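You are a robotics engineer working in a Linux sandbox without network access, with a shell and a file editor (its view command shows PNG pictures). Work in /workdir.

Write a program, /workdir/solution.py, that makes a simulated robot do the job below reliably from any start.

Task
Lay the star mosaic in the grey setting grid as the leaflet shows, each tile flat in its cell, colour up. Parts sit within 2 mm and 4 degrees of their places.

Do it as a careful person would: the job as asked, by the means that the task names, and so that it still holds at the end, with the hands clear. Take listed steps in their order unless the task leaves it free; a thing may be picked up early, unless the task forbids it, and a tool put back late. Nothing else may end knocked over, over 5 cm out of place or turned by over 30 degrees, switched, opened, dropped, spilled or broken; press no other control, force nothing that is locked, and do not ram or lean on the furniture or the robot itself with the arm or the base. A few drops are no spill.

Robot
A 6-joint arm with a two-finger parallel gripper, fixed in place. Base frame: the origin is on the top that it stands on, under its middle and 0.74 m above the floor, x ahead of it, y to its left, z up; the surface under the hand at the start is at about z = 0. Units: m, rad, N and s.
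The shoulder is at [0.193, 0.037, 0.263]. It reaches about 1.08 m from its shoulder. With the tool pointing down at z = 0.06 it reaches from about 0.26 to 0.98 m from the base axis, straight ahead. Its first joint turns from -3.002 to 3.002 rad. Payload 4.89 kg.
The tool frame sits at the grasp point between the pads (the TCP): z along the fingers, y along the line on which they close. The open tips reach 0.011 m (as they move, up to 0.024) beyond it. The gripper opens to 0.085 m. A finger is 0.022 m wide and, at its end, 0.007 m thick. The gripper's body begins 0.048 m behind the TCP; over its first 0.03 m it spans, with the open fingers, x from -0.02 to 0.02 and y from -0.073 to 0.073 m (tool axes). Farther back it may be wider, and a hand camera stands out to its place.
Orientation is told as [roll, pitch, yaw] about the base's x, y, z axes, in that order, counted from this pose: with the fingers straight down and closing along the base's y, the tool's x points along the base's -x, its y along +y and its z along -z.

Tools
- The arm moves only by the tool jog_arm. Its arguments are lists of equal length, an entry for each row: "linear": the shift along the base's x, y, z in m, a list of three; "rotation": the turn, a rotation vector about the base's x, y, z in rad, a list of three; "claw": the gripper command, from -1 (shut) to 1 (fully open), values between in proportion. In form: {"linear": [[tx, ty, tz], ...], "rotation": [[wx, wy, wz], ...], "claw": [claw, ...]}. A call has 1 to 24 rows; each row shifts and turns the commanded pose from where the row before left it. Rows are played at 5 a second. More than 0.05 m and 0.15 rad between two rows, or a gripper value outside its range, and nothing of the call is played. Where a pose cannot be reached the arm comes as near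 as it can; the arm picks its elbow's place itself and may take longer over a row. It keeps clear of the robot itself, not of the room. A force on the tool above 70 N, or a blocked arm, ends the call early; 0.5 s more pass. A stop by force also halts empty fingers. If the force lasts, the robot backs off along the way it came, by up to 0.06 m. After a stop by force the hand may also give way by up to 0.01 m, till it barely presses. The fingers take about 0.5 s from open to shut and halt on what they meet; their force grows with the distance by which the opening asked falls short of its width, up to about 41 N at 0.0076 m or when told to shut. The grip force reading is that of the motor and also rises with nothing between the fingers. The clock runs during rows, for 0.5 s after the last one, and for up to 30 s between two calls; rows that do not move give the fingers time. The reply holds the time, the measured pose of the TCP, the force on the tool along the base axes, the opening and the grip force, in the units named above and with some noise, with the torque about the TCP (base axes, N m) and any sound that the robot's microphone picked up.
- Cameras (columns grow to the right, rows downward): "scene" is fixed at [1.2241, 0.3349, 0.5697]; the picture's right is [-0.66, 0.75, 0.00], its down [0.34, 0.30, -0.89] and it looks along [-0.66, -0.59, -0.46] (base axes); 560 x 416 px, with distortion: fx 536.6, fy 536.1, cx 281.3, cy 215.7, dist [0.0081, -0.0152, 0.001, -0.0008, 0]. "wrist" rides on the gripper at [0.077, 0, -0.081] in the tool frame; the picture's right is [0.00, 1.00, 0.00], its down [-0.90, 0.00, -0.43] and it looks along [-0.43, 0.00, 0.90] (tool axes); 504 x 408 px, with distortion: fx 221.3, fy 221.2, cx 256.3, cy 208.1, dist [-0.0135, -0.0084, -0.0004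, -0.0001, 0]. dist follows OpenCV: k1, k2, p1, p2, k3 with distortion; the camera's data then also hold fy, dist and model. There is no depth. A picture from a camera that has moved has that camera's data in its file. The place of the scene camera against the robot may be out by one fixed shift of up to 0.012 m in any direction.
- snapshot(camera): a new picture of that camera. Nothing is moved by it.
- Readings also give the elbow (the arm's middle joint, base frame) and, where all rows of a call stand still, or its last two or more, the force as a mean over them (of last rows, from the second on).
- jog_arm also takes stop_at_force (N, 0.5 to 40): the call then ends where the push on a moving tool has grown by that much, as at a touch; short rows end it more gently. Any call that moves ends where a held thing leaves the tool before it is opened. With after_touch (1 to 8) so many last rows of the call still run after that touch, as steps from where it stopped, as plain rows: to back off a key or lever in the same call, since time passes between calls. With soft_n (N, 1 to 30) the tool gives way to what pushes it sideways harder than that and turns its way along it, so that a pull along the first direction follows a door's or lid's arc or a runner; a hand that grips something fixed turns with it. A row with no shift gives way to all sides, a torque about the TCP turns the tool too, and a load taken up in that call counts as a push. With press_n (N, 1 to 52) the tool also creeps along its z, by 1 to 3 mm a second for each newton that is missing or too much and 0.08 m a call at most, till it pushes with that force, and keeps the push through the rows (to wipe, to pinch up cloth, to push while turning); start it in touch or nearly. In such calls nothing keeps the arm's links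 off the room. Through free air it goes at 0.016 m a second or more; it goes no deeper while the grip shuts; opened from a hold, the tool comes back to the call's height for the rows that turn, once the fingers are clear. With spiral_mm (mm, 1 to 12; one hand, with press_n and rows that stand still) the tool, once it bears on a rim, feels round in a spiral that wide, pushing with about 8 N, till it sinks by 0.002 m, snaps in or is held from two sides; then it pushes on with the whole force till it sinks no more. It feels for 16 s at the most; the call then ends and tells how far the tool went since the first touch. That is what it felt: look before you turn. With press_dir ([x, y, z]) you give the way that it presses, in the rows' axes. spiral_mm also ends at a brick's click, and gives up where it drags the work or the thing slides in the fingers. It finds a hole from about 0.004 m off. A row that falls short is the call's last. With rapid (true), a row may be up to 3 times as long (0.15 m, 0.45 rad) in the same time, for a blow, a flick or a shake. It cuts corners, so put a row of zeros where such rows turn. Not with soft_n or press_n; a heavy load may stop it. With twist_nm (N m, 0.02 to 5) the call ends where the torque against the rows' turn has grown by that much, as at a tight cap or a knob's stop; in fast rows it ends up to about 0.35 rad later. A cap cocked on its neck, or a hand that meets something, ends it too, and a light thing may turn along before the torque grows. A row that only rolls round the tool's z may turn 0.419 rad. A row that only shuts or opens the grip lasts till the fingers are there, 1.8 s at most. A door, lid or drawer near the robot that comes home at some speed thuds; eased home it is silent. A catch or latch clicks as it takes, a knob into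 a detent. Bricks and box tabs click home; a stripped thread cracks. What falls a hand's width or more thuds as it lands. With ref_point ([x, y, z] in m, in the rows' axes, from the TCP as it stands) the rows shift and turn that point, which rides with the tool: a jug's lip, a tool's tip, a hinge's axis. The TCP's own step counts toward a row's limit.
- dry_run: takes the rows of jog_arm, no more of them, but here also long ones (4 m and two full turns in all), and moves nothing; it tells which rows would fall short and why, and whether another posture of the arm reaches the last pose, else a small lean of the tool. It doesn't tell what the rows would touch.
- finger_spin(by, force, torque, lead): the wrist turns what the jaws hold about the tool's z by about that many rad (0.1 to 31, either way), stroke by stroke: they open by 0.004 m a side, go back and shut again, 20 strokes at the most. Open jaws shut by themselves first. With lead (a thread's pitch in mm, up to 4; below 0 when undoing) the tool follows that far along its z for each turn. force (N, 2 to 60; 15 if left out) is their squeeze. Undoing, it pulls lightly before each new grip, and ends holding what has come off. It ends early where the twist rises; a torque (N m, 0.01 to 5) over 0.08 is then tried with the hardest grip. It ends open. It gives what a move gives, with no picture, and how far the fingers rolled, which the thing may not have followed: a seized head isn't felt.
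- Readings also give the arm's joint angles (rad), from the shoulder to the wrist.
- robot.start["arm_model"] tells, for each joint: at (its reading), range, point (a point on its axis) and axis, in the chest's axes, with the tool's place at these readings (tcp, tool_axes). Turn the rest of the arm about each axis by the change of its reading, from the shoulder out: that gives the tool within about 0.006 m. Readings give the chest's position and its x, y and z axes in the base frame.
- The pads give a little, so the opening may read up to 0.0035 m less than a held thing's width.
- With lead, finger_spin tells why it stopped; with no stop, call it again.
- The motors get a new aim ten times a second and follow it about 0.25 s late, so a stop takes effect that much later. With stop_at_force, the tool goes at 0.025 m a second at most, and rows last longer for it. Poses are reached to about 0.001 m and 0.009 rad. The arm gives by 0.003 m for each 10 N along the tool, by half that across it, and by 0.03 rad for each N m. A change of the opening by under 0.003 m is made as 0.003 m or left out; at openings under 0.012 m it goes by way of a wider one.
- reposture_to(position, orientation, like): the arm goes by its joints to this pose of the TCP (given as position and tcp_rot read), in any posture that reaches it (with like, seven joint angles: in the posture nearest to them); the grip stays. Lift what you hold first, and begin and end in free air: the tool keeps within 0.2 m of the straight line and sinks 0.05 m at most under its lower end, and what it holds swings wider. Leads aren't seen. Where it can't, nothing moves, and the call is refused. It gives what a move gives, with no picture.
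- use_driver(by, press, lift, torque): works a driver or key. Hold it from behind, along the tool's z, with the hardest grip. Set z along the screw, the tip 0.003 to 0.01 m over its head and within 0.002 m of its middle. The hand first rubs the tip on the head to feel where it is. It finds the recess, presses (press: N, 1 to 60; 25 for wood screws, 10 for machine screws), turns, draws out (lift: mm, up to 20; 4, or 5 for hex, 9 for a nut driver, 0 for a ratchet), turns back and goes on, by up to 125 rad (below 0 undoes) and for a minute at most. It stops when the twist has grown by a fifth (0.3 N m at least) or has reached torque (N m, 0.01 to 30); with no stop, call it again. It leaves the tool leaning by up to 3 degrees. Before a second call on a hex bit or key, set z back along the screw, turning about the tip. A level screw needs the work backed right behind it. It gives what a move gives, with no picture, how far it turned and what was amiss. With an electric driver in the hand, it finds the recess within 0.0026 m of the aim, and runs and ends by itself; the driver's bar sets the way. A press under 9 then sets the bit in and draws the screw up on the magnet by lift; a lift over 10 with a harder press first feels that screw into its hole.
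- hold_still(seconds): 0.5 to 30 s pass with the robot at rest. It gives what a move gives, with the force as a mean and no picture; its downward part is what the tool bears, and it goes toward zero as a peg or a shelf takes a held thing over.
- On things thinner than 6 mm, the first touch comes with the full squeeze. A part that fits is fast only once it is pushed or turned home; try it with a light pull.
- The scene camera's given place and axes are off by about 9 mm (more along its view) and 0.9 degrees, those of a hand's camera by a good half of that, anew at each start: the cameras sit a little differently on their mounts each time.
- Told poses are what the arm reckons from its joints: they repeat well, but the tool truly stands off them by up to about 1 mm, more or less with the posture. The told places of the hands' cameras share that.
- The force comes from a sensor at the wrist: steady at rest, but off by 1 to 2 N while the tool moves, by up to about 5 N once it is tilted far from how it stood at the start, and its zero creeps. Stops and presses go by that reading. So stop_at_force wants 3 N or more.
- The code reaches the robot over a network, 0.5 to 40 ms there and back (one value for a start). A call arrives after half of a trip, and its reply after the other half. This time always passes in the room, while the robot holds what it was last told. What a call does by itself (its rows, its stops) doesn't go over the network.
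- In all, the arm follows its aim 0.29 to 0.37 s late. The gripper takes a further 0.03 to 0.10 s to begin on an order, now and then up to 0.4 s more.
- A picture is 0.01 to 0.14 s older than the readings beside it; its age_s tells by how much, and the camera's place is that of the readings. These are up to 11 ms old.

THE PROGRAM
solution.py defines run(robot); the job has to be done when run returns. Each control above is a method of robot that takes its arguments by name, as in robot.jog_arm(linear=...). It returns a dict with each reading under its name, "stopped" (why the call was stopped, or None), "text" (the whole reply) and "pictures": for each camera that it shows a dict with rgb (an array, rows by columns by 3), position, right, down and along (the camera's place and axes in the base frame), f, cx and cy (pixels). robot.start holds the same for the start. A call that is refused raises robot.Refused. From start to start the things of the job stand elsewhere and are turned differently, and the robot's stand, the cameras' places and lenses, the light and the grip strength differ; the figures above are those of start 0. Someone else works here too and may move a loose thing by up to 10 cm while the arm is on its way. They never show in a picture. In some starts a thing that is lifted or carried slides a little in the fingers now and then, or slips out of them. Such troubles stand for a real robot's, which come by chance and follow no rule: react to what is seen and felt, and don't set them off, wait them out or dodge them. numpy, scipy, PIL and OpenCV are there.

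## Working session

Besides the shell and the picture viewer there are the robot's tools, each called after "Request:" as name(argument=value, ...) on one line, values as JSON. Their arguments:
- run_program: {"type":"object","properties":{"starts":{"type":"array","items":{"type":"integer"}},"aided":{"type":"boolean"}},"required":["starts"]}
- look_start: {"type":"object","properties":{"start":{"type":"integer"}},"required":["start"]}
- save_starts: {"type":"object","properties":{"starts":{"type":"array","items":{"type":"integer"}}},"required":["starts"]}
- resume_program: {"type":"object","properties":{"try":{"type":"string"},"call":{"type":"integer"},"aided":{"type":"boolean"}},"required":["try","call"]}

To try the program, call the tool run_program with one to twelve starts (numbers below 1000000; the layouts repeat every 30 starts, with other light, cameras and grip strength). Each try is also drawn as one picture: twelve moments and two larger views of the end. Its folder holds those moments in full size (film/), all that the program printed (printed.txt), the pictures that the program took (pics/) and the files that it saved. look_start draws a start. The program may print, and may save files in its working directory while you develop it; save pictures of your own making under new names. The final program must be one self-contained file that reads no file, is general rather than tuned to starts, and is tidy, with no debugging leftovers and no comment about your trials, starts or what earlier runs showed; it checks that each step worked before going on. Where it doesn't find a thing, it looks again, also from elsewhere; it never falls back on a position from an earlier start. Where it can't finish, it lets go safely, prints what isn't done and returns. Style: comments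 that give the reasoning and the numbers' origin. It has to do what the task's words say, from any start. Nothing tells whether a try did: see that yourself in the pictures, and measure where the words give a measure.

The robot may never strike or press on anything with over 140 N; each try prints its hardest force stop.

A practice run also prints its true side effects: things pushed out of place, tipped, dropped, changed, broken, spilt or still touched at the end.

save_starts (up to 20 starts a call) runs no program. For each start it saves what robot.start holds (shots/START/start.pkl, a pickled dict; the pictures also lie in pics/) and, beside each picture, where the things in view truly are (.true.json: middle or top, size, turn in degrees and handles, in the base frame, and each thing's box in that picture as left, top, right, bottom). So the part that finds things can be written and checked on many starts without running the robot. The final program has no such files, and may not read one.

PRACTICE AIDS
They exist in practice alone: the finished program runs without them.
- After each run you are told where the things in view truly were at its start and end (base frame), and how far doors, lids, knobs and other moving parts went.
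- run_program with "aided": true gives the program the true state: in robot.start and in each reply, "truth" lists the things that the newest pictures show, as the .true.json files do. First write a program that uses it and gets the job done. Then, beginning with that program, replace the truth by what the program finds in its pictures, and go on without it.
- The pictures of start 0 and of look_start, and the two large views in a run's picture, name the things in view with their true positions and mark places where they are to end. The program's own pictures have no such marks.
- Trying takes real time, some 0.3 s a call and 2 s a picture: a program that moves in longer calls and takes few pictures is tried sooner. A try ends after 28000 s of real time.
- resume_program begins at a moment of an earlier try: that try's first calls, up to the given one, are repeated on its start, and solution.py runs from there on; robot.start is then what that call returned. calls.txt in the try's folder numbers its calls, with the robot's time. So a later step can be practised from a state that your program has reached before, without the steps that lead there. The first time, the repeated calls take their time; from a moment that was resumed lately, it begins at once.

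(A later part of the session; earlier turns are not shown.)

```bash
cd /workdir && cat parts/45_tiles.py parts/50_arm.py
```

```text
# ---------------------------------------------------------------- finding tiles
def contrasts(views, maps, turns, places, inner, outer):
    """For many poses of a flat shape: by how much the maps (0 to 1) are higher at its points
    `inner` than at its points `outer`. What is not seen counts as one half."""
    points = np.vstack([inner, outer]) @ turns.transpose(0, 2, 1) + places[:, None]
    total = 0
    for view, values in zip(views, maps):
        pixels = np.float32(view.project(points))
        seen = cv2.remap(values, pixels[..., 0], pixels[..., 1], cv2.INTER_LINEAR,
                         borderValue=0.5)
        facing = ((view.camera.p - places) * turns[:, :, 2]).sum(1) > 0
        total = total + facing * (seen[:, :len(inner)].mean(1) - seen[:, len(inner):].mean(1))
    return total / len(views)


def climb(score, guesses, spread, rounds=9):
    """Random search: scatter ever more closely round the best guesses so far."""
    random = np.random.default_rng(0)
    scores = score(guesses)
    for turn_number in range(rounds):
        kept = np.argsort(-scores)[:max(3, 24 - 3 * turn_number)]
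        fresh = guesses[random.choice(kept, 240)]
        fresh = fresh + random.normal(size=fresh.shape) * spread * 0.75 ** turn_number
        guesses, scores = np.vstack([guesses[kept], fresh]), np.r_[scores[kept], score(fresh)]
    return guesses[scores.argmax()], scores.max()


def tile_spots(view, kind, hidden, centre, half):
    """Places within `half` of `centre` that stand out in this kind's colour, the clearest
    first, each with the likeness of its surroundings and its own."""
    step = 0.0025
    flat, valid, world = view.from_above(view.likeness(kind), hidden, centre, half, step, 0.022)
    flat = cv2.GaussianBlur(flat, (0, 0), 1.2)
    # An opening with a 60 mm disc wipes out every tile and leaves boards, table and leaflet.
    disc = cv2.getStructuringElement(cv2.MORPH_ELLIPSE, (25, 25))
    ground = cv2.dilate(cv2.erode(np.where(valid, flat, flat.max()), disc), disc)
    raised = valid & (flat - ground > 0.3) & (flat > kind.least)
    raised &= flat - ground > 0.5 * cv2.dilate(raised * (flat - ground), np.ones((7, 7)))
    depth = cv2.GaussianBlur(cv2.distanceTransform(np.uint8(raised), cv2.DIST_L2, 5), (0, 0), 1)
    rows, columns = np.nonzero((depth >= cv2.dilate(depth, np.ones((9, 9)))) & (depth > 1.6))
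    spots = [(world[at], ground[at], flat[at]) for at in zip(rows, columns)]
    return sorted(spots, key=lambda spot: spot[1] - spot[2])


def guess_tile(view, hidden, kind, spot, tilts, highest):
    """The pose, within a few millimetres, that best covers the coloured patch at `spot`,
    and its score from 0 to 1. It starts from `tilts` (rad), resting no higher than `highest`."""
    point, low, high = spot
    level = np.clip((view.likeness(kind) - low) / (high - low) * 2.5 - 0.9, 0, 1)
    level = np.float32(np.where(hidden > 0, 0.5, level))
    inner = np.vstack([kind.rim - 0.002 * kind.outward, 0.5 * kind.rim[::2]])
    outer = kind.rim + 0.003 * kind.outward

    def poses(x):
        """From yaw, tilt about two axes, shift in the face and height of the lowest corner."""
        turns = (Rotation.from_rotvec(x[:, :1] * UP)
                 * Rotation.from_rotvec(at_height(x[:, 1:3], 0))).as_matrix()
        places = point + (turns @ at_height(x[:, 3:5], 0)[..., None])[..., 0]
        z = np.clip(x[:, 5], 0, highest) - (turns[:, 2] @ kind.solid.T).min(1)
        return turns, places + (z - places[:, 2])[:, None] * view.rise(point)

    random, count = np.random.default_rng(0), 600 * len(tilts)
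    tilt = random.choice(tilts, count)
    heading = random.uniform(0, 2 * np.pi, count)
    guesses = np.column_stack([
        random.uniform(0, 2 * np.pi, count), tilt * np.cos(heading), tilt * np.sin(heading),
        random.uniform(-1, 1, (count, 2)) * [kind.radius - 0.015, 0.005],
        random.uniform(-0.005, highest + 0.005, count)])
    lean = 0.15 if max(tilts) else 0.0
    spread = np.array([0.006 / kind.radius, lean, lean * 0.035 / kind.radius,
                       kind.radius / 8, 0.003, 0.005])
    best, score = climb(lambda x: contrasts([view], [level], *poses(x), inner, outer),
                        guesses, spread)
    turns, places = poses(best[None])
    return Pose(turns[0], places[0]), score


def tile_matches(view, kind, pose, hidden, reach):
    """Seek the outline of the coloured glaze within `reach` px of where the pose puts it.
    Returns (model points, pixels found, normals), their errors in px and the number sought."""
    outward = kind.outward @ pose.R.T
    # On a side that faces the camera the glaze runs down by 2.7 mm before the grey begins.
    # White tiles have no hue to tell the two apart; their edge shows 1 mm under the face.
    near = ((view.camera.p - pose(kind.rim)) * outward).sum(1) > 0
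    points = kind.rim - np.outer(near * (0.001 if kind.tint is None else 0.0027), UP)
    pixels = view.project(pose(points))
    normals = view.across(pose(points), outward, np.cross(outward, pose.R[:, 2]))
    sought = view.shows(pixels, hidden) & view.shows(pixels + 1.5 * normals, hidden)
    points, pixels, normals, near = (a[sought] for a in (points, pixels, normals, near))
    if len(points) == 0:
        return (points, pixels, normals), np.zeros(0), 0
    steps = profile_steps(reach)
    rgb = view.profiles(view.rgb, pixels, normals, steps)
    inside = view.profiles(view.rgb, pixels, normals, np.array([-reach - 1.5]))[:, 0]
    if kind.tint is None:
        change = rgb[:, :-4] - rgb[:, 4:]
        slopes = np.linalg.norm(change, axis=2) / (inside.sum(1)[:, None] + 25) * 5
        # The face is even, so its edge is the first clear change on the way out.
        clear = slopes > np.maximum(0.1, 0.3 * slopes.max(1, keepdims=True))
        index = (clear[:, :-1] & (slopes[:, :-1] > slopes[:, 1:])).argmax(1)
    else:
        # Against the background, colours mix in proportion. Toward the tile's own side the
        # shading changes as well, which dividing by the brightness takes out.
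        light = np.where(near[:, None], rgb.sum(2), inside.sum(1)[:, None]) + 25
        tinted = rgb @ kind.tint / light
        slopes = tinted[:, :-4] - tinted[:, 4:]
        index = slopes.argmax(1)
    place, height, is_peak = peak_places(slopes, steps, index)
    found = is_peak & (height > 0.08)
    matches = points[found], (pixels + place[:, None] * normals)[found], normals[found]
    return matches, np.where(near, 0.6, 0.3)[found], len(points)


def refine_tile(views, hiddens, kind, pose, spread, reaches=(4, 2.5, 1.5)):
    """Fit the tile's outline in all views, held to `pose` within `spread` (its three turns
    and three shifts). Returns the pose and how well the outline then fits, from 0 to 1."""
    prior, step = pose, np.zeros(6)
    for reach in reaches:
        found = [tile_matches(view, kind, pose, hidden, reach)
                 for view, hidden in zip(views, hiddens)]

        def residuals(x):
            trial = prior.nudged(x * spread)
            off = np.concatenate([misfits(view, matches, trial) / np.maximum(errors, reach / 4)
                                  for view, (matches, errors, _) in zip(views, found)])
            # Stray points count less and less. Neighbouring points share their errors,
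            # so four of them weigh as one against the prior.
            return np.r_[np.sign(off) * np.sqrt(np.log1p(off ** 2)) / 2, x]

        step = least_squares(residuals, step, max_nfev=15).x
        pose = prior.nudged(step * spread)
    fitting = sum((1 / (1 + (misfits(view, matches, pose) / (2 * errors)) ** 2)).sum()
                  for view, (matches, errors, _) in zip(views, found))
    return pose, fitting / max(12, sum(sought for *_, sought in found))


# Spreads for refine_tile: a tile that lies flat at an unsure height, and one that may lean.
LYING = np.array([1e-3, 1e-3, 0.1, 0.004, 0.004, 0.008])
LEANING = np.array([0.3, 0.3, 0.15, 0.006, 0.006, 0.008])


def measure_tile(views, hiddens, kind, spot, highest):
    """The pose of the tile at `spot` in the last view, however it lies, and the number of
    the views that show its face. The pose is None if no such tile is there."""
    best, best_fit = (None, 0), 0.6
    for tilts in ((0.0,), (0.25, 0.5, 0.75), (1.2, np.pi / 2)):
        pose, score = guess_tile(views[-1], hiddens[-1], kind, spot, tilts, highest)
        if score < 0.5:
            continue
        pose, fit = refine_tile(views[-1:], hiddens[-1:], kind, pose, LEANING)
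        facing = [(view, hidden) for view, hidden in zip(views, hiddens) if view.faces(pose)]
        if facing:
            pose, fit = refine_tile(*zip(*facing), kind, pose, LEANING)
        print("   try", tilts, "%.2f %.2f" % (score, fit), len(facing), "tilt %.0f" % np.degrees(pose.tilt), "low %.1f" % (1000 * pose(kind.solid)[:, 2].min()))  #DEV
        if facing and fit > best_fit and -0.006 < pose(kind.solid)[:, 2].min() < highest + 0.006:
            # A steeper pose has to do clearly better than a flatter one.
            best, best_fit = (pose, len(facing)), fit + 0.03
        if best_fit > 0.88:
            break
    return best


# ---------------------------------------------------------------- finding the leaflet
# An A3 sheet that leans back by 30 degrees. Its frame lies in the middle of its foot, with
# y up the sheet and z out of its face.
LEAFLET = np.array([(-0.21, 0, 0), (0.21, 0, 0), (0.21, 0.297, 0), (-0.21, 0.297, 0)])
LEAFLET_LEAN = turn([np.pi / 3, 0, 0])


def find_leaflet(views, grid):
    """The pose of the white sheet that stands beside the grid, and its score from 0 to 1."""
    maps = []
    for view in views:
        # Closing fills in the print; the paper is the brightest broad thing in any picture.
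        light = cv2.morphologyEx(view.rgb.min(2), cv2.MORPH_CLOSE, np.ones((7, 7)))
        level = np.clip((light - 110) / 60, 0, 1)
        maps.append(np.float32(np.where(grown(view.hand, 5) > 0, 0.5, level)))
    rim, outward = rim_of(LEAFLET, 0.02, 0.02)

    def poses(x):
        turns = Rotation.from_rotvec(x[:, 2:] * UP).as_matrix() @ LEAFLET_LEAN
        return turns, at_height(x[:, :2], 0)

    guesses = np.array([[*(grid.p + away * turn_z(bearing)[:, 1])[:2], bearing + skew]
                        for bearing in np.radians(np.arange(0, 360, 5))
                        for away in (0.16, 0.2, 0.24, 0.28, 0.32) for skew in (-0.3, 0, 0.3)])
    inner = np.vstack([rim - 0.012 * outward, rim - 0.04 * outward])
    best, score = climb(lambda x: contrasts(views, maps, *poses(x), inner, rim + 0.015 * outward),
                        guesses, np.array([0.02, 0.02, 0.08]))
    turns, places = poses(best[None])
    return Pose(turns[0], places[0]), score


# ---------------------------------------------------------------- moving
class Trouble(Exception):
    """A step did not work out; the hand is safe and the step may be tried anew."""


class Stuck(Exception):
    """The job cannot be carried on."""


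# Whatever travels stays this high: the laid tiles reach 41 mm, a stray one on them 57 mm.
TRAVEL_Z = 0.062
# The hand behind the fingers (body, camera and the box opposite it), as seen in pictures.
HAND_BULK = np.vstack([box((-0.04, 0, 0.04), (-0.05, 0, 0.05), (-0.08, -0.12, -0.16)),
                       box((-0.068, 0.07, 0.1), (-0.016, 0.016), (-0.062, -0.1))])
JOINT_RADIUS = 0.06


def fence(corners, margin):
    """The planes that bound a convex solid, moved outward by `margin`."""
    return ConvexHull(corners).equations - [0, 0, 0, margin]


def clearance(points, fences):
    """No more than the points' least distance from these solids; negative inside one."""
    return min((points @ planes[:, :3].T + planes[:, 3]).max(1).min() for planes in fences)


def robot_solids(shoulder):
    """The robot's pedestal, the slab on it, its column and the pole behind that, as measured
    in pictures."""
    ring = np.array([turn_z(k * np.pi / 6)[:, 0] for k in range(12)])
    column = at_height(shoulder, 0.1) + 0.075 * ring
    return [np.vstack([0.11 * ring, 0.11 * ring + 0.07 * UP]),
            box((-0.2, 0.16), (-0.21, 0.14), (0.07, 0.10)),
            np.vstack([column, column + 0.24 * UP]),
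            box((-0.16, -0.07), (-0.19, -0.1), (0.1, 1.5))]


class Arm:
    """The robot with its newest readings. Rows add up on the commanded pose, so that is
    kept track of as `aim`. `load` holds the corners of a carried tile, in the tool frame."""

    def __init__(self, robot):
        self.robot = robot
        self.kinematics = Kinematics(robot.start)
        self.fences = [fence(solid, 0.005) for solid in robot_solids(self.kinematics.shoulder)]
        self.mount, self.gains = np.zeros(6), np.ones(3)
        self.load = np.zeros((0, 3))
        self.asked = MAX_OPENING
        self.note(robot.start)
        self.aim = self.pose

    def note(self, reading):
        self.reading = reading
        self.pose = tool_pose(reading)
        self.opening = reading["gripper_width"]
        self.force = np.array(reading["wrist_force"])
        self.joints = np.array(reading["joint angles"])[self.kinematics.used]
        self.posture = OUTWARD if self.joints[4] > 0 else INWARD

    def bearing(self, point):
        return np.arctan2(*(point - self.kinematics.shoulder)[1::-1])

    def look(self):
        picture = self.robot.snapshot(camera="wrist")["pictures"]["wrist"]
        return View(picture, self.reading, self.mount, self.gains)

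    def rows(self, poses, step, swing=0.13):
        """Shifts and turns, no larger than `step` and `swing`, that lead through `poses`."""
        rows = []
        for before, after in zip(poses, poses[1:]):
            change = np.r_[after.p - before.p, turn_of(after.R @ before.R.T)]
            count = int(max(np.linalg.norm(change[:3]) / step,
                            np.linalg.norm(change[3:]) / swing)) + 1
            rows += [change / count] * count
        return np.array(rows)

    def arguments(self, rows):
        return dict(linear=rows[:, :3].tolist(), rotation=rows[:, 3:].tolist(),
                    claw=[2 * self.asked / MAX_OPENING - 1] * len(rows))

    def play(self, rows, target, opening, **options):
        """Returns whether the arm was stopped, or fell short, on its way to `target`."""
        if opening is not None:
            self.asked = float(np.clip(opening, 0, MAX_OPENING))
        # A last row at rest lets the arm, which follows 0.35 s late, settle for the readings.
        rows = np.vstack([rows, np.zeros(6)])
        for first in range(0, len(rows), 24):
            self.note(self.robot.jog_arm(**self.arguments(rows[first:first + 24]), **options))
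            if self.reading["stopped"]:
                break
        stopped = bool(self.reading["stopped"]) or np.linalg.norm(target.p - self.pose.p) > 0.005
        self.aim = self.pose if stopped else target
        return stopped

    def move(self, poses, opening=None, step=0.045):
        """Go through `poses` in straight lines."""
        if self.play(self.rows([self.aim] + poses, step), poses[-1], opening):
            raise Trouble(f"the arm did not get through: {self.reading['stopped']}")

    def feel(self, target, opening=None, slow=0.012):
        """Go to `target`, the last `slow` of the way in 2 mm rows, which stop gently.
        Returns whether it touched something, with 4 N, twice the sensor's error in motion."""
        way = target.p - self.aim.p
        near = target.shifted(-unit(way) * min(slow, np.linalg.norm(way)))
        rows = np.vstack([self.rows([self.aim, near], 0.02), self.rows([near, target], 0.002)])
        return self.play(rows, target, opening, stop_at_force=4)

    def centre(self, target, radius):
        """Take up the joints' dead band, of about 1 mm, by the readings, till nothing within
        `radius` of the tool's axis is over a quarter of a millimetre beside `target`."""
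        for _ in range(4):
            shift, twist = target.p - self.pose.p, turn_of(target.R @ self.pose.R.T)
            print("   land", np.round(shift * 1000, 2), np.round(twist * 1000, 1))  #DEV
            if max(np.linalg.norm(shift[:2]), radius * abs(twist[2])) < 0.00025:
                break
            self.move([Pose(turn_z(twist[2]) @ self.aim.R, self.aim.p + shift * [1, 1, 0])])

    def grip(self, opening):
        self.move([self.aim], opening)

    def outline(self, opening):
        return np.vstack(hand_boxes(opening) + [HAND_BULK, self.load])

    def clear_joints(self, pose, posture, outline):
        """The joint angles for this pose if the arm can stand there, else None."""
        solution = self.kinematics.solve(pose, posture)
        if solution is None or not self.kinematics.allows(solution[0]):
            return None
        joints, (elbow, *wrist) = solution
        links = np.vstack([np.linspace(elbow, wrist[0], 5), wrist])
        if (clearance(pose(outline), self.fences) > 0 and clearance(links, self.fences) > JOINT_RADIUS
                and links[:, 2].min() > TRAVEL_Z + JOINT_RADIUS):
            return joints
        return None

    def in_reach(self, path, then):
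        """The robot's own word on this path, which also covers its links meeting each other."""
        picked = [path[k] for k in np.unique(np.linspace(0, len(path) - 1, 12).astype(int))]
        rows = self.rows([self.aim, *picked, *then], 1.0, 2.0)
        return "fall short" not in self.robot.dry_run(**self.arguments(rows))["text"]

    def paths(self, target, outline):
        """Clear paths to `target` in the present posture, the lowest first. They follow the
        joints' straight line, so the wrist unwinds within its range, but at a set height."""
        ends = [self.kinematics.solve(pose, self.posture) for pose in (self.aim, target)]
        if None in ends:
            return
        first, last = (joints for joints, _ in ends)
        count = int(max(np.abs(last - first).max() / 0.11,
                        np.linalg.norm(target.p - self.aim.p) / 0.035)) + 1
        shares = np.arange(1, count + 1) / count
        poses = [self.kinematics.pose_at(first + share * (last - first)) for share in shares]
        for floor in (TRAVEL_Z, 0.12, 0.2, 0.31):
            path = []
            for share, pose in zip(np.r_[0, shares], [self.aim] + poses):
                z = max(self.aim.p[2] + share * (target.p[2] - self.aim.p[2]),
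                        floor - (outline @ pose.R[2]).min())
                path.append(Pose(pose.R, at_height(pose.p, z)))
            if all(self.clear_joints(pose, self.posture, outline) is not None
                   for pose in path[1:] + [target]):
                # The arm cuts corners, so it rests a row where the path turns up or down.
                rise = [path[0]] * 2 if path[0].p[2] > self.aim.p[2] + 0.004 else []
                sink = [path[-1], target] if path[-1].p[2] > target.p[2] + 0.004 else []
                yield rise + path[1:] + sink

    def travel(self, target, posture, opening=None, then=()):
        """Go to `target` by a clear path, provided that the poses `then` can follow it.
        Returns whether there was such a path."""
        outline = self.outline(self.opening if opening is None else opening)
        if any(self.clear_joints(pose, posture, outline) is None for pose in (target, *then)):
            return False
        if posture != self.posture and not self.change_posture(posture):
            return False
        for path in itertools.islice(self.paths(target, outline), 2):
            if self.in_reach(path, then):
                self.move(path, opening)
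                return True
        return False

    def change_posture(self, posture):
        """Fold the wrist over at the nearest place where its swing is clear of everything."""
        outline = self.outline(self.opening)
        places = [(bearing, radius) for bearing in np.arange(-1.4, 1.41, 0.2)
                  for radius in (0.36, 0.44)]
        for bearing, radius in sorted(places, key=lambda place: abs(place[0] - self.joints[0])):
            point = at_height(self.kinematics.shoulder, 0.2) + radius * turn_z(bearing)[:, 0]
            poses = [Pose(turn_z(bearing - side * np.pi / 2) @ TOOL_DOWN, point)
                     for side in (self.posture, posture)]
            first, last = (self.clear_joints(pose, side, outline)
                           for pose, side in zip(poses, (self.posture, posture)))
            if first is None or last is None:
                continue
            swing = [self.kinematics.pose_at(joints) for joints in np.linspace(first, last, 13)]
            if min(clearance(pose(outline), self.fences) for pose in swing) < 0.03:
                continue
            if not self.travel(poses[0], self.posture):
                continue
            try:
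                self.note(self.robot.reposture_to(
                    position=point.tolist(), like=self.kinematics.as_read(last),
                    orientation=Rotation.from_matrix(poses[1].R @ TOOL_DOWN).as_euler("xyz").tolist()))
            except self.robot.Refused:
                continue
            self.aim = self.pose
            return self.posture == posture
        return False
```

```bash
cd /workdir && cat parts/60_grasps.py parts/70_scene.py
```

```text
# ---------------------------------------------------------------- grasps
# The pads first hold 2.5 mm behind the finger tips. A pinch 4 mm deep is safely more, and
# still brings a tile down to the ribs when the tips rest on its neighbours.
PINCH = 0.004
PROBE_OPENING = 0.008       # the two tips side by side fit on the narrowest tile
FLAT = np.radians(4.5)      # a tile on a board's edge leans by 10 degrees or more


class Tile:
    """A loose tile as last seen; `trust`, from 0 to 1, tells how clearly."""

    def __init__(self, kind, pose, trust):
        self.kind, self.pose, self.trust = kind, pose, trust
        self.failures = 0

    def covers(self, point):
        """Whether the point lies over the tile's face or within 5 mm of it."""
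        local = self.pose.inverse()(point)
        return ((local - self.kind.rim) * self.kind.outward).sum(1).max() < 0.005 > abs(local[2]) - 0.02

    @property
    def flat(self):
        return self.pose.R[2, 2] > np.cos(FLAT)

    @property
    def solid(self):
        return self.pose(self.kind.solid)


class Grasp:
    """The tool's pose on a tile, given in the tile's frame. `held` is the tile's pose in the
    tool's frame once the pads have pulled it flush; only an `upright` grasp can set it."""

    def __init__(self, tool, flush, width, cost, upright=False):
        self.tool, self.held, self.width = tool, flush.inverse(), width
        self.cost, self.upright = cost, upright
        self.opening = width + 0.011


def tool_at(axes, tips, width):
    """The tool's pose that has its finger tips' middle at the point `tips`."""
    return Pose(axes, tips - axes[:, 2] * tip_reach(width))


def upright_grasps(kind):
    tools = [tool_at(grip.frame.R @ TOOL_DOWN, grip.frame.p - PINCH * UP, grip.width)
             for grip in kind.grips]
    return [Grasp(tool, tool, grip.width, 0.0, True) for tool, grip in zip(tools, kind.grips)]


def tip_points(width, opening):
    """Points on the two finger tips, open and closed, in the tool frame."""
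    return np.vstack([box((-PAD_HALF, 0, PAD_HALF),
                          np.outer((1, -1), (gap / 2, gap / 2 + PAD_THICK)).ravel(),
                          (tip_reach(gap),)) for gap in (width, opening)])


def fetching_grasps(tile):
    """Deep grasps with a leaning tool, for a tile that is tilted, on its side, or where the
    upright tool cannot go. Each has two marks on the tile that the tips must get past."""
    kind, ways = tile.kind, []
    if tile.pose.tilt < 1.0:
        for grip in kind.grips + kind.spare:
            marks = grip.frame(box((0,), (-grip.width / 2, grip.width / 2), (-0.005,)))
            for lean in np.radians(np.arange(-48, 49, 8)):
                flush = grip.frame.R @ turn([0, lean, 0]) @ TOOL_DOWN
                ways += [(flush, roll, marks, grip.width,
                          abs(lean) + 5 * abs(roll) + (grip in kind.spare))
                         for roll in (0, -0.1, 0.1, -0.2, 0.2)]
    else:
        marks = kind.solid.mean(0)[None]
        ways = [(turn_z(heading) @ turn([side * np.pi / 2, 0, 0]), 0, marks, TILE_THICK, 0.0)
                for heading in np.radians(np.arange(0, 360, 10)) for side in (1, -1)]
    grasps = []
    for flush, roll, marks, width, cost in ways:
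        axes = flush @ turn([roll, 0, 0])
        middle = marks.mean(0)
        least = ((marks - middle) @ axes[:, 2]).max()
        for extra in (0.004, 0.002, 0.0):
            tips = middle + (least + extra) * axes[:, 2]
            tool = tool_at(axes, tips, width)
            points = tool(tip_points(width, width + 0.011))
            world = tile.pose @ tool
            # What the tile rests on lies under its lowest corner and behind its back.
            if (tile.pose(points)[:, 2].min() > tile.solid[:, 2].min() + 0.002
                    and (len(marks) == 1 or points[:, 2].min() > 0.002 - TILE_THICK)
                    and world.R[2, 2] < -0.55):
                grasps.append(Grasp(tool, tool_at(flush, tips, width), width,
                                    1 + cost + world.tilt - 100 * extra))
                break
    return grasps


def resting_turns(held):
    """Turns of the tool, about no vertical axis, that lay the tile `held` down face up. The
    tool leans by 55 degrees at most; a tile that then still leans falls flat, since each
    one tips over from 42 degrees on."""
    face = held.R[:, 2]
    axis = np.cross(face, -UP)
    lean = np.arctan2(np.linalg.norm(axis), -face[2])
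    return TOOL_DOWN @ turn(unit(axis) * min(lean, np.radians(55)))


def levelled(pose):
    """The nearest pose that lies flat."""
    axis = np.cross(pose.R[:, 2], UP)
    angle = np.arctan2(np.linalg.norm(axis), pose.R[2, 2])
    return Pose(turn(unit(axis) * angle) @ pose.R, pose.p)


# ---------------------------------------------------------------- looking round
# Leans of the tool for a look, as turns about the line from the robot's column and across it.
# A negative turn across the line points the tool outward, which adds to the reach.
LEANS = [(0, 0), (0, -0.3), (0, 0.3), (0.3, 0), (-0.3, 0),
         (0, -0.6), (0, 0.6), (0.6, 0), (-0.6, 0), (0.45, 0.45), (-0.45, 0.45)]
HIGH_LOOK = 0.52            # from this far the whole hand stays above the leaflet's top


def sight_pose(point, distance, axes):
    """The tool's pose that shows `point` in the middle of what the fingers leave free of the
    picture, 0.25 rad from the tool's axis."""
    sight = distance * np.array([-np.sin(0.25), 0, np.cos(0.25)])
    return Pose(axes, point - axes @ (sight + CAMERA_ON_TOOL.p))


class Scene:
    """What is known of the table, and the looks that find it out."""

    def __init__(self, arm):
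        self.arm = arm
        self.grid = self.leaflet = None
        self.laid = []          # (kind, number of the cell)
        self.tiles = []
        self.surveys = []
        self.screens = robot_solids(arm.kinematics.shoulder)[:3]   # they hide the table

    def cell(self, kind, index):
        return self.grid @ kind.cells[index]

    def free_cells(self, kind):
        return [index for index in range(4) if (kind, index) not in self.laid]

    def laid_solids(self, only=None):
        return [self.cell(kind, index)(kind.solid) for kind, index in self.laid
                if only in (None, kind)]

    def hidden(self, view, kind):
        """The pixels in which no loose tile of this kind is to be sought."""
        return grown(view.hand, 2) | view.outline(self.screens + self.laid_solids(kind), 1)

    def look_at(self, point, distance, yaws=None, leans=LEANS, wanted=None):
        """A view of `point` from the first pose that can be reached and whose line of sight,
        back from the point, is `wanted`; or None."""
        arm = self.arm
        if yaws is None:
            now = np.arctan2(-arm.aim.R[1, 0], -arm.aim.R[0, 0])
            yaws = now + np.radians([0, 45, -45, 90, -90, 135, -135, 180])
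        opening = None if len(arm.load) else MAX_OPENING
        outline = arm.outline(arm.opening)
        for lean, yaw in itertools.product(leans, yaws):
            axes = turn(turn_z(arm.bearing(point)) @ at_height(lean, 0)) @ turn_z(yaw) @ TOOL_DOWN
            pose = sight_pose(point, distance, axes)
            if pose(outline)[:, 2].min() < TRAVEL_Z:
                continue
            if wanted and not wanted(unit(pose(CAMERA_ON_TOOL.p) - point)):
                continue
            if any(arm.travel(pose, posture, opening) for posture in dict.fromkeys((arm.posture, OUTWARD))):
                return arm.look()
        return None

    def lookouts(self):
        """Points that cover all that the arm can reach, those nearest the grid first."""
        middle = np.array([0.45, -0.15, 0]) if self.grid is None else self.grid.p
        points = [at_height(self.arm.kinematics.shoulder, 0) + radius * turn_z(bearing)[:, 0]
                  for radius, step in ((0.38, 0.8), (0.78, 0.45))
                  for bearing in step * np.arange(-4, 5) if abs(bearing) < 1.9]
        return [at_height(middle, 0)] + sorted(points, key=lambda p: np.linalg.norm(p - middle))

    def find_grid(self):
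        """Seek the grid from the lookouts, at first or after it has been moved."""
        for point in self.lookouts():
            view = self.look_at(point, HIGH_LOOK, leans=LEANS[:2])
            grid = view and search_grid(view, self.laid, np.radians(np.arange(0, 90, 3)))
            if grid is None:
                continue
            if self.grid is not None:
                # Keep the cells' numbers: of the four quarter turns take the nearest.
                twist = turn_of(grid.R @ self.grid.R.T)[2]
                grid = Pose(turn_z(wrap(twist, np.pi / 2)) @ self.grid.R,
                            at_height(grid.p, self.grid.p[2]))
            if self.refit_grid(view, grid, [], (5, 3, 2), 0.01):
                return view
        raise Stuck("the grid is not to be seen")

    def refit_grid(self, view, grid, solids, reaches, spread):
        """Measure the grid anew in this view, near `grid`. Returns whether it was there."""
        laid = [(grid @ kind.cells[index])(kind.solid) for kind, index in self.laid]
        hidden = view.hand | view.outline(laid + solids + self.screens)
        grid, share, count = refine_grid(view, grid, hidden, reaches, spread)
        if share < 0.5 or count < 25:
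            return False
        self.grid = grid
        return True

    def find_leaflet(self, views):
        for point in self.lookouts()[1:5]:
            self.leaflet, score = find_leaflet(views, self.grid)
            if score > 0.36:
                break
            views += filter(None, [self.look_at(point, HIGH_LOOK, leans=LEANS[:2])])
        # The sheet is found to 2 cm. Its stand fills the space behind it.
        sheet = self.leaflet(LEAFLET * 1.07)
        behind = at_height(sheet, 0) - 0.06 * unit(at_height(self.leaflet.R[:, 2], 0))
        self.screens.append(np.vstack([sheet, behind]))
        self.arm.fences.append(fence(self.screens[-1], 0.018))

    def calibrate(self):
        """Find the camera's mount from views of the empty grid all round, some leaning."""
        arm, views = self.arm, []
        yaws = arm.bearing(self.grid.p) + np.linspace(-2.9, 2.3, 7)
        for number, yaw in enumerate(yaws if arm.joints[5] > 0 else yaws[::-1]):
            views += filter(None, [self.look_at(self.grid.p, 0.23, [yaw],
                                                np.roll(LEANS[:5], -number, 0))])
        if len(views) < 3:
            raise Stuck("the grid cannot be seen from enough sides")
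        arm.mount, self.grid, share = calibrate(views, self.grid, arm.mount)
        if share < 0.6:
            raise Stuck("the views of the grid do not agree")
        arm.gains = arm.gains * white_balance(views, self.grid)

    def over_grid(self, point, margin=0.0):
        return np.abs(self.grid.inverse()(point)[:2]).max() < WOOD_HALF + margin

    def highest_rest(self, point):
        """The highest level on which a loose tile can rest at this point."""
        return FLOOR_Z + TILE_THICK if self.over_grid(point, 0.04) else BOARD_THICK

    def spots(self, view, hidden, kind, centre, half):
        """The patches of this colour that are seen steeply enough and are within reach."""
        spots = [spot for spot in tile_spots(view, kind, hidden, centre, half)
                 if np.linalg.norm(view.rise(spot[0])) < 2.2 and np.linalg.norm(spot[0]) < 1.2]
        if kind.tint is None:
            # The floor of the grid is grey, but a white tile on it is a third brighter.
            level = view.likeness(kind)
            floor = view.project(self.grid(np.array([cell.p * [1, 1, 0] for cell in KINDS[3].cells])))
            columns, rows = np.int32(floor[view.shows(floor, hidden)]).T
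            least = np.median(level[rows, columns]) + 0.15 if len(rows) else np.inf
            spots = [spot for spot in spots if spot[2] > least or not self.over_grid(spot[0])]
        return spots

    def enter(self, tile):
        """Put a tile on the list, in place of what was known less surely of the same one."""
        known = [other for other in self.tiles if other.kind is tile.kind and other is not tile
                 and (other.covers(tile.pose.p) or tile.covers(other.pose.p))]
        if all(tile.trust >= other.trust for other in known):
            tile.failures = max(other.failures for other in known + [tile])
            self.tiles = [other for other in self.tiles if other not in known + [tile]] + [tile]

    def note_tiles(self, view, kinds, centre, half):
        """Enter the tiles that this view shows, taking them all as flat for now."""
        for kind in kinds:
            hidden, found = self.hidden(view, kind), []
            for spot in self.spots(view, hidden, kind, centre, half):
                point, low, high = spot
                if any(tile.covers(point) for tile in found):
                    continue
                pose, score = guess_tile(view, hidden, kind, spot, (0.0,), self.highest_rest(point))
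                pose, fit = refine_tile([view], [hidden], kind, pose, LYING / 2, (2, 1.5))
                if score > 0.35:
                    found.append(Tile(kind, pose, score * (0.2 + 0.7 * fit) * min(1, (high - low) / 0.6)))
                    self.enter(found[-1])

    def measure(self, tile, views):
        """Measure the tile in the last view and as many before it as show it. If it has been
        moved, take the nearest of its kind. Returns the number of views that agree on it."""
        kind = tile.kind
        hiddens = [self.hidden(view, kind) for view in views]
        spots = self.spots(views[-1], hiddens[-1], kind, tile.pose.p, 0.16)
        others = [other for other in self.tiles if other.kind is kind and other is not tile]
        spots = [spot for spot in spots
                 if tile.covers(spot[0]) or not any(other.covers(spot[0]) for other in others)]
        for spot in sorted(spots, key=lambda spot: np.linalg.norm(spot[0] - tile.pose.p))[:3]:
            pose, count = measure_tile(views, hiddens, kind, spot, self.highest_rest(spot[0]))
            if count:
                tile.pose, tile.trust = pose, 1.0
                self.enter(tile)
                return count
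        return 0

    def survey(self):
        """Look over the boards, which lie on either side of the grid, along the leaflet."""
        for side in (1, -1):
            point = at_height(self.grid.p + side * 0.3 * self.leaflet.R[:, 0], 0)
            view = self.look_at(point, 0.45)
            if view:
                self.surveys.append(view)
                self.note_tiles(view, KINDS, point, 0.42)

    def clutter(self, but):
        """Fences round the grid and round every tile that is surely there, `but` one."""
        base = self.grid(box((-WOOD_HALF, WOOD_HALF), (-WOOD_HALF, WOOD_HALF), (-FLOOR_Z, RIB_HIGH)))
        tiles = [tile.solid for tile in self.tiles if tile is not but and tile.trust > 0.5]
        return [fence(solid, 0.001) for solid in [base] + self.laid_solids() + tiles]

    def free_spots(self, kind, start):
        """Points of the table or a board with room for such a tile and the fingers, well
        within upright reach, ordered by the detour between `start` and the grid."""
        step, spots = 0.005, []
        for view in self.surveys:
            hidden = view.hand | view.outline(self.screens, 4)
            rgb, valid, world = view.from_above(cv2.GaussianBlur(view.rgb, (0, 0), 1.5), hidden,
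                                                self.grid.p, 0.5, step, 0.0)
            # Table and wood are brown, unlike the floor of the room; any edge shows in the hue.
            hue = rgb / (rgb.sum(2, keepdims=True) + 25)
            uneven = cv2.morphologyEx(hue, cv2.MORPH_GRADIENT, np.ones((3, 3))).max(2) > 0.02
            free = valid & ~uneven & (hue[..., 0] - hue[..., 1] > 0.035)
            for tile in self.tiles:
                free &= np.linalg.norm((world - tile.pose.p)[..., :2], axis=2) > (
                    tile.kind.radius if tile.trust > 0.3 else 0)
            free &= np.abs(self.grid.inverse()(world)[..., :2]).max(2) > WOOD_HALF
            room = cv2.distanceTransform(np.pad(np.uint8(free), 1), cv2.DIST_L2, 5)[1:-1, 1:-1]
            reach = np.linalg.norm((world - self.arm.kinematics.shoulder)[..., :2], axis=2)
            good = (room * step > kind.radius + 0.015) & (reach > 0.36) & (reach < 0.82)
            spots += list(world[::5, ::5][good[::5, ::5]])
        return sorted(spots, key=lambda point: np.linalg.norm(point - start)
                      + 1.2 * np.linalg.norm(point - self.grid.p))
```

```bash
cd /workdir && cat parts/80_job.py; cat dev_record.py replay.py truth.py mont.py
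```

```text
# ---------------------------------------------------------------- the job
STAND_OFF = 0.065           # from here the camera has the whole tile ahead of the fingers
HOVER = TILE_THICK + 0.005  # a tile this far over its seat clears its neighbours


class Job:
    """Picks the tiles and sets them. `kind`, `grasp` and `held` tell what is in the hand."""

    def __init__(self, robot):
        self.arm = Arm(robot)
        self.scene = Scene(self.arm)
        self.kind = self.grasp = self.held = None

    def prepare(self, start):
        arm, scene = self.arm, self.scene
        views = [View(start["pictures"]["scene"], start),
                 View(start["pictures"]["wrist"], start, arm.mount)]
        arm.move([Pose(arm.pose.R, at_height(arm.pose.p, max(arm.pose.p[2], 0.38)))])
        views.append(scene.find_grid())
        scene.find_leaflet(views)
        scene.calibrate()
        self.gauge_fingers()
        scene.survey()
        print("mount", np.round(arm.mount, 4), np.round(scene.grid.p, 4), np.round(turn_of(scene.grid.R), 4))  #DEV
        print([[round(float(t.trust), 2) for t in scene.tiles if t.kind is k] for k in KINDS])  #DEV

    def gauge_fingers(self):
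        """Views alone leave the camera's height over the finger tips unsure by a millimetre.
        Settle it by both seeing and touching the floor of a square cell."""
        arm, scene = self.arm, self.scene
        for cell, grip in itertools.product(KINDS[3].cells, KINDS[3].grips):
            floor = Pose((cell @ grip.frame).R, at_height(cell.p, 0))
            tool = scene.grid @ floor @ tool_at(TOOL_DOWN, np.zeros(3), PROBE_OPENING)
            if not arm.travel(tool.shifted(0.045 * UP), OUTWARD, PROBE_OPENING, [tool]):
                continue
            if scene.refit_grid(arm.look(), scene.grid, [], (3, 2, 1.5), 0.003):
                error = self.feel_level(scene.grid @ floor) - (scene.grid @ floor).p[2]
                print("gauge %.2f" % (1000 * error))  #DEV
                arm.mount[3:] -= error * CAMERA_ON_TOOL.R[2]
                scene.grid = scene.grid.shifted(error * UP)
                arm.move([tool.shifted(0.045 * UP)])
                return
        raise Stuck("the floor of the grid cannot be touched")

    def feel_level(self, face):
        """The height at which the closed finger tips meet the level face at this pose."""
        arm = self.arm
        tool = face @ tool_at(TOOL_DOWN, np.zeros(3), PROBE_OPENING)
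        if np.linalg.norm((tool.p - arm.aim.p)[:2]) > 0.001:
            arm.move([Pose(tool.R, at_height(tool.p, arm.aim.p[2]))], PROBE_OPENING)
        if not arm.feel(tool.shifted(-0.005 * UP), PROBE_OPENING):
            raise Trouble("nothing is to be felt where the picture showed something")
        return arm.pose.p[2] - tip_reach(PROBE_OPENING)

    # ------------------------------------------------------------ picking
    def settings(self, kind, held, width):
        """The ways to set a tile that is held so, by the arm's model, the handiest first:
        (number of the cell, the tile's pose in the grid's frame, the arm's posture)."""
        arm, ways = self.arm, []
        outline = np.vstack([arm.outline(width), held(kind.solid)])
        for index, same, posture in itertools.product(self.scene.free_cells(kind), kind.alike,
                                                      (OUTWARD, INWARD)):
            seat = kind.cells[index] @ same
            tool = self.scene.grid @ seat @ held.inverse()
            joints = [arm.clear_joints(pose, posture, outline)
                      for pose in (tool, tool.shifted(0.04 * UP))]
            if joints[0] is not None and joints[1] is not None:
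                cost = 10 * (posture != arm.posture) + abs(joints[0][5] - arm.joints[5])
                ways.append((cost, index, seat, posture))
        return [way[1:] for way in sorted(ways, key=lambda way: way[0])]

    def plans(self, tile):
        """Grasps and postures for this tile, the best first."""
        arm, kind = self.arm, tile.kind
        if tile.flat:
            grasps = [grasp for grasp in upright_grasps(kind)
                      if self.settings(kind, grasp.held, grasp.width)]
            grasps.sort(key=lambda grasp: -np.trace((tile.pose @ grasp.tool).R @ arm.aim.R.T))
            for posture, grasp in itertools.product((arm.posture, -arm.posture), grasps):
                yield grasp, posture
        for grasp in sorted(fetching_grasps(tile), key=lambda grasp: grasp.cost):
            yield grasp, OUTWARD

    def stand_over(self, tile):
        """Go to where the best grasp that is free and in reach begins. Returns it, or None."""
        arm = self.arm
        clutter = self.scene.clutter(tile)
        for grasp, posture in self.plans(tile):
            tool = tile.pose @ grasp.tool
            fingers = tool(tip_points(grasp.width, grasp.opening))
            rest = tool(np.vstack(hand_boxes(grasp.opening)[2:] + [HAND_BULK]))
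            if clearance(np.vstack([fingers, rest]), clutter) < 0 or rest[:, 2].min() < 0.014:
                continue
            if arm.travel(tool.shifted(-STAND_OFF * tool.R[:, 2]), posture, grasp.opening, [tool]):
                return grasp
        return None

    def study(self, tile):
        """Look at the tile from close by till its pose is sure: once if it lies flat, else
        from two sides. Returns the last view, or None if there is no such tile."""
        arm, scene, views = self.arm, self.scene, []
        view = arm.look() if self.stand_over(tile) else scene.look_at(tile.pose.p, 0.2)
        while view and len(views) < 5:
            views.append(view)
            expected = tile.pose.p
            count = scene.measure(tile, views[-3:])
            if count and np.linalg.norm(tile.pose.p - expected) > 0.03:
                views, wanted = views[-1:], None
            elif count >= 2 or (count and tile.flat):
                return view
            else:
                # A tile that shows no face may stand on its side, facing any way.
                taken = np.array([unit(view.camera.p - tile.pose.p) for view in views])
                def wanted(sight):
                    if count:
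                        return (taken @ sight).max() < 0.92 and sight @ tile.pose.R[:, 2] > 0.45
                    return (taken @ sight).max() < 0.75
            view = scene.look_at(tile.pose.p, 0.2, wanted=wanted)
        return None

    def pick(self, tile, view):
        """Take the tile that `view` showed and lift it. Returns whether a grasp was found."""
        arm, scene, kind = self.arm, self.scene, tile.kind
        if tile.flat:
            tile.pose = levelled(tile.pose)
        grasp = self.stand_over(tile)
        if grasp is None:
            return False
        start = arm.aim
        if grasp.upright:
            face = Pose((tile.pose @ grasp.tool).R @ TOOL_DOWN, tile.pose.p)
            error = self.feel_level(face) - tile.pose.p[2]
            print("  felt %.1f top %.1f" % (1000 * error, 1000 * (tile.pose.p[2] + error)))  #DEV
            if abs(error) > 0.0045:
                raise Trouble(f"the {kind.name} is not at the height at which it was seen")
            tile.pose = tile.pose.shifted(error * view.rise(tile.pose.p))
            arm.move([(tile.pose @ grasp.tool).shifted((PINCH + 0.004) * UP)], grasp.opening)
        tool = tile.pose @ grasp.tool
        if arm.feel(tool, slow=0.009 if grasp.upright else 0.02):
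            raise Trouble(f"a finger met something beside the {kind.name}")
        if grasp.upright and abs(arm.pose.p[2] - tool.p[2]) > 0.0005:
            arm.move([arm.aim.shifted((tool.p[2] - arm.pose.p[2]) * UP)])
        # Asking for 9 mm less than the width gives the full squeeze.
        arm.grip(grasp.width - 0.009)
        print("  grip", grasp.upright, "cost %.2f" % grasp.cost, arm.opening, arm.reading["grip_force"], np.round(1000 * (tool.inverse() @ arm.pose).p, 1), "tilt %.0f" % np.degrees(tool.tilt))  #DEV
        if abs(arm.opening - grasp.width) > (0.002 if grasp.upright else 0.005):
            raise Trouble(f"the fingers did not close on the sides of the {kind.name}")
        # The pads centre the tile between them; along them it stays where it was.
        missed = (arm.pose.inverse() @ tile.pose).p - grasp.tool.inverse().p
        self.kind, self.grasp = kind, grasp
        self.hold(grasp.held.shifted(missed * [1, 0, 1]))
        self.carried = tile
        scene.tiles.remove(tile)
        arm.move([arm.aim.shifted(0.004 * UP), start], step=0.02)
        self.check_grip()
        return True

    def hold(self, held):
        self.held = held
        self.arm.load = np.zeros((0, 3)) if held is None else held(self.kind.solid)

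    def gripping(self):
        return self.arm.opening > self.arm.asked + 0.003 and self.arm.reading["grip_force"] > 8

    def check_grip(self):
        if not self.gripping():
            raise Trouble(f"the {self.kind.name} has slipped out of the fingers")

    def let_go(self):
        self.arm.grip(self.arm.opening + 0.006)
        self.hold(None)

    # ------------------------------------------------------------ setting
    def measure_held(self, view):
        """Measure the tile in the hand. Returns whether it is still held well for setting."""
        kind, hidden = self.kind, grown(view.hand, 2)
        pose = view.tool @ self.held
        # Touch gave its height in the fingers and the pads give its turn.
        tight = np.array([0.005, 0.005, 0.008, 0.0015, 0.0015, 0.0002])
        firm, firm_fit = refine_tile([view], [hidden], kind, pose, tight, (5, 2.5, 1.5))
        loose, loose_fit = refine_tile([view], [hidden], kind, firm, LEANING / 3, (5, 2.5, 1.5))
        d, e = pose.inverse() @ firm, firm.inverse() @ loose  #DEV
        print("  held fit %.2f" % firm_fit, np.round(d.p * 1000, 2), "%.1f" % (1000 * turn_of(d.R)[2]), "loose %.2f" % loose_fit, np.round(e.p * 1000, 1), np.round(np.degrees(turn_of(e.R)), 1))  #DEV
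        self.hold(view.tool.inverse() @ firm)
        return firm_fit > 0.6 and loose_fit < firm_fit + 0.15

    def set_down(self):
        """Set the held tile into a free cell. Returns the cell's number, or None if the
        tile, as it is held, cannot be set."""
        arm, scene, kind = self.arm, self.scene, self.kind
        for index, seat, posture in self.settings(kind, self.held, self.grasp.width):
            tool = scene.grid @ seat @ self.held.inverse()
            if arm.travel(tool.shifted(HOVER * UP), posture, None, [tool]):
                break
        else:
            return None
        self.check_grip()
        view = arm.look()
        if not self.measure_held(view):
            return None
        before = scene.grid @ seat  #DEV
        if not scene.refit_grid(view, scene.grid, [view.tool(arm.load)], (5, 2.5, 1.5), 0.003):
            raise Trouble("the grid is not where it was")
        print("  cell", index, posture, np.round(1000 * ((scene.grid @ seat).p - before.p), 2))  #DEV
        tool = scene.grid @ seat @ self.held.inverse()
        # Only the turn about the vertical is corrected: a tilt would move other joints.
        tool = Pose(turn_z(turn_of(tool.R @ view.tool.R.T)[2]) @ view.tool.R, tool.p)
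        tool = tool.shifted((scene.grid @ seat).p - tool(self.held.p))
        tool = tool.shifted(getattr(self, "inject", 0))  #DEV
        arm.move([Pose(tool.R @ view.tool.R.T @ arm.aim.R, tool.p + (HOVER - 0.003) * UP + arm.aim.p - view.tool.p)])
        touched = False
        for height in (0.007, -0.001):
            arm.centre(tool, kind.radius)
            touched = arm.feel(arm.aim.shifted((tool.p[2] + height - arm.pose.p[2]) * UP))
            if touched:
                break
        self.check_grip()
        print("  stop", touched, np.round(1000 * (arm.pose.p - tool.p), 2), arm.force)  #DEV
        if arm.pose.p[2] - tool.p[2] > PINCH + 0.0025:
            raise Trouble(f"the {kind.name} does not go down into its cell")
        self.let_go()
        return index

    def seat(self, kind, index):
        arm, scene = self.arm, self.scene
        cell = scene.cell(kind, index)
        arm.move([arm.aim.shifted((cell.p[2] + 0.012 + tip_reach(PROBE_OPENING) - arm.pose.p[2]) * UP)])
        raised = self.feel_level(Pose(arm.aim.R @ TOOL_DOWN, cell.p)) - cell.p[2]
        arm.move([arm.aim.shifted(0.055 * UP)], 0.06)
        view = arm.look()
        scene.laid.append((kind, index))
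        scene.refit_grid(view, scene.grid, [], (3, 2, 1.5), 0.002)
        cell = scene.cell(kind, index)
        pose, fit = refine_tile([view], [grown(view.hand, 2)], kind, cell, np.array([1e-3, 1e-3, .03, .002, .002, 1e-4]))
        d = cell.inverse() @ pose
        print("  SEAT raised %.1f fit %.2f" % (1000 * raised, fit), np.round(1000 * d.p[:2], 2), "%.1f deg" % np.degrees(turn_of(d.R)[2]), "BAD" * int(raised > .001))

    # ------------------------------------------------------------ parking
    def park(self):
        """Lay the held tile down flat on a free spot from which it can be taken upright."""
        arm, scene, kind = self.arm, self.scene, self.kind
        axes = resting_turns(self.held)
        for point in scene.free_spots(kind, arm.pose.p)[:12]:
            now = turn_of(arm.aim.R @ axes.T)[2]
            for yaw in now + np.radians([0, 45, -45, 90, -90, 135, -135, 180]):
                tool = Pose(turn_z(yaw) @ axes, np.zeros(3))
                solid = tool(arm.load)
                tool = tool.shifted(point - at_height(solid.mean(0), solid[:, 2].min()))
                outline = tool(arm.outline(arm.opening + 0.006))
                if clearance(outline, scene.clutter(None)) < 0:
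                    continue
                if not arm.travel(tool.shifted(TRAVEL_Z * UP), arm.posture, None, [tool]):
                    continue
                self.check_grip()
                touched = arm.feel(tool.shifted(-0.005 * UP), slow=0.022)
                self.check_grip()
                print("  park", np.round(point, 3), touched, "%.1f" % (1000 * (arm.pose.p[2] - tool.p[2])))  #DEV
                if not touched or arm.pose.p[2] > tool.p[2] + BOARD_THICK + 0.006:
                    arm.move([tool.shifted(TRAVEL_Z * UP)])
                    break
                tile = self.carried
                tile.pose = levelled(arm.pose @ self.held)
                self.let_go()
                arm.grip(arm.opening + 0.008)
                arm.move([arm.aim.shifted(-STAND_OFF * arm.aim.R[:, 2])], step=0.02)
                scene.enter(tile)
                return
        raise Trouble(f"there is no place to put the {kind.name} down")

    # ------------------------------------------------------------ the whole
    def choose(self, kind):
        scene = self.scene
        tiles = [tile for tile in scene.tiles if tile.kind is kind]
        if not tiles:
            for point in scene.lookouts():
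                view = scene.look_at(point, 0.4)
                if view:
                    scene.note_tiles(view, [kind], point, 0.35)
                tiles = [tile for tile in scene.tiles if tile.kind is kind]
                if tiles:
                    break
            else:
                raise Stuck(f"no further {kind.name} is to be found")
        return max(tiles, key=lambda tile: tile.trust - 0.15 * tile.failures)

    def lay_one(self, kind):
        tile = self.choose(kind)
        print("%s at %s t=%.0f" % (kind.name, np.round(tile.pose.p, 3), self.arm.reading["t"]))  #DEV
        view = self.study(tile)
        if view is None:
            self.scene.tiles.remove(tile)
            return
        tile.failures += 1
        if not self.pick(tile, view):
            raise Trouble(f"a {kind.name} cannot be reached")
        tile.failures -= 1
        index = self.set_down() if self.grasp.upright else None
        if index is None:
            self.park()
        else:
            self.seat(kind, index)

    def recover(self):
        """Make the hand free and clear again, and look for a tile that it has lost."""
        arm, scene = self.arm, self.scene
        lost = self.held is not None and not self.gripping()
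        if lost:
            self.hold(None)
        place = at_height(arm.pose.p, 0.02)
        arm.move([arm.aim], None if self.held else arm.opening + 0.006)
        low = arm.aim(arm.outline(arm.opening))[:, 2].min()
        if low < TRAVEL_Z:
            arm.move([arm.aim.shifted((TRAVEL_Z - low) * arm.aim.R[:, 2] / arm.aim.R[2, 2])], step=0.02)
        if self.held:
            self.park()
        elif lost:
            view = scene.look_at(place, 0.3)
            if view:
                scene.note_tiles(view, [self.kind], place, 0.3)

    def lay_all(self):
        for kind in KINDS:
            for _ in range(14):
                if not self.scene.free_cells(kind):
                    break
                try:
                    self.lay_one(kind)
                except Trouble as trouble:
                    print("TROUBLE", trouble)
                    self.recover()


def run(robot):
    job = Job(robot)
    job.prepare(robot.start)
    job.lay_all()


class Recorder:
    def __init__(s, robot):
        s.r = robot; s.start = robot.start; s.Refused = robot.Refused
        s.log = [("start", {}, s.strip(robot.start))]
    def strip(s, r):
        r = dict(r)
        if "pictures" in r:
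            r["pictures"] = {k: {**v, "rgb": cv2.imencode(".png", v["rgb"], [cv2.IMWRITE_PNG_COMPRESSION, 1])[1]} for k, v in r["pictures"].items()}
        return r
    def __getattr__(s, name):
        def call(**kw):
            try:
                r = getattr(s.r, name)(**kw)
            except s.Refused as e:
                s.log.append((name, kw, {"refused": str(e)})); raise
            s.log.append((name, kw, s.strip(r)))
            return r
        return call
    def mark(s, *a):
        s.log.append(("mark", {}, a))
    def save(s):
        import pickle
        pickle.dump(s.log, open("log.pkl", "wb"))


_run = run
def run(robot):
    rec = Recorder(robot)
    try:
        _run(rec)
    finally:
        rec.save()
import pickle,glob,cv2,numpy as np
def unstrip(r):
    if isinstance(r,dict) and 'pictures' in r:
        r=dict(r); r['pictures']={k:{**v,'rgb':cv2.imdecode(v['rgb'],1)} for k,v in r['pictures'].items()}
    return r
def load(tag):
    return pickle.load(open(glob.glob('/workdir/runs/%s*/log.pkl'%tag)[0],'rb'))
def shots(tag):
    """(index, last reading, snapshot reply, last mark)"""
    log=load(tag); out=[]; reading=log[0][2]; mark=None
    for i,(n,kw,r) in enumerate(log):
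        if n=='mark': mark=r
        elif n=='snapshot': out.append((i,reading,unstrip(r),mark))
        elif 'position' in r: reading=r
    return out
class End(BaseException): pass
class Replay:
    class Refused(Exception): pass
    def __init__(s,tag):
        s.log=[e for e in load(tag) if e[0]!='mark']; s.start=unstrip(s.log[0][2]); s.i=0
    def mark(s,*a): pass
    def __getattr__(s,name):
        def call(**kw):
            s.i+=1
            if s.i>=len(s.log) or s.log[s.i][0]!=name: raise End('diverged at %d: %s'%(s.i,name))
            r=s.log[s.i][2]
            if 'refused' in r: raise s.Refused(r['refused'])
            return unstrip(r)
        return call
import json,glob,pickle,numpy as np
from lib import *
def things(s):
    d={}
    for f in glob.glob('/workdir/shots/%d/pics/*true.json'%s):
        for t in json.load(open(f))['things']: d[(t['name'],tuple(t['centre']))]=t
    return list(d.values())
def tile_of(t):
    """(kind index (0 for any diamond), pose) for flat tiles"""
    n=t['name'][:3]; y=np.radians(t['yaw']); c=np.array(t['centre'])+[0,0,.008]
    if n=='dia': return 0,flat_pose(c,y+3*np.pi/8)
    if n=='tri': return 2,flat_pose(c,y+np.pi/2)
    if n=='squ': return 3,flat_pose(c,y)
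    if n=='bor': return 4,flat_pose(c,y+(np.pi/2 if t['size'][0]<t['size'][1] else 0))
    return None,None
import sys,cv2,numpy as np
def mont(files,cols,out,scale=1.0):
    ims=[cv2.imread(f) if isinstance(f,str) else f for f in files]
    ims=[cv2.resize(i,None,fx=scale,fy=scale,interpolation=cv2.INTER_CUBIC) for i in ims]
    h=max(i.shape[0] for i in ims); w=max(i.shape[1] for i in ims)
    rows=(len(ims)+cols-1)//cols
    M=np.zeros((rows*h,cols*w,3),np.uint8)
    for k,i in enumerate(ims):
        M[(k//cols)*h:(k//cols)*h+i.shape[0],(k%cols)*w:(k%cols)*w+i.shape[1]]=i
    cv2.imwrite(out,M)
if __name__=='__main__':
    mont(sys.argv[4:],int(sys.argv[2]),sys.argv[1],float(sys.argv[3]))
```

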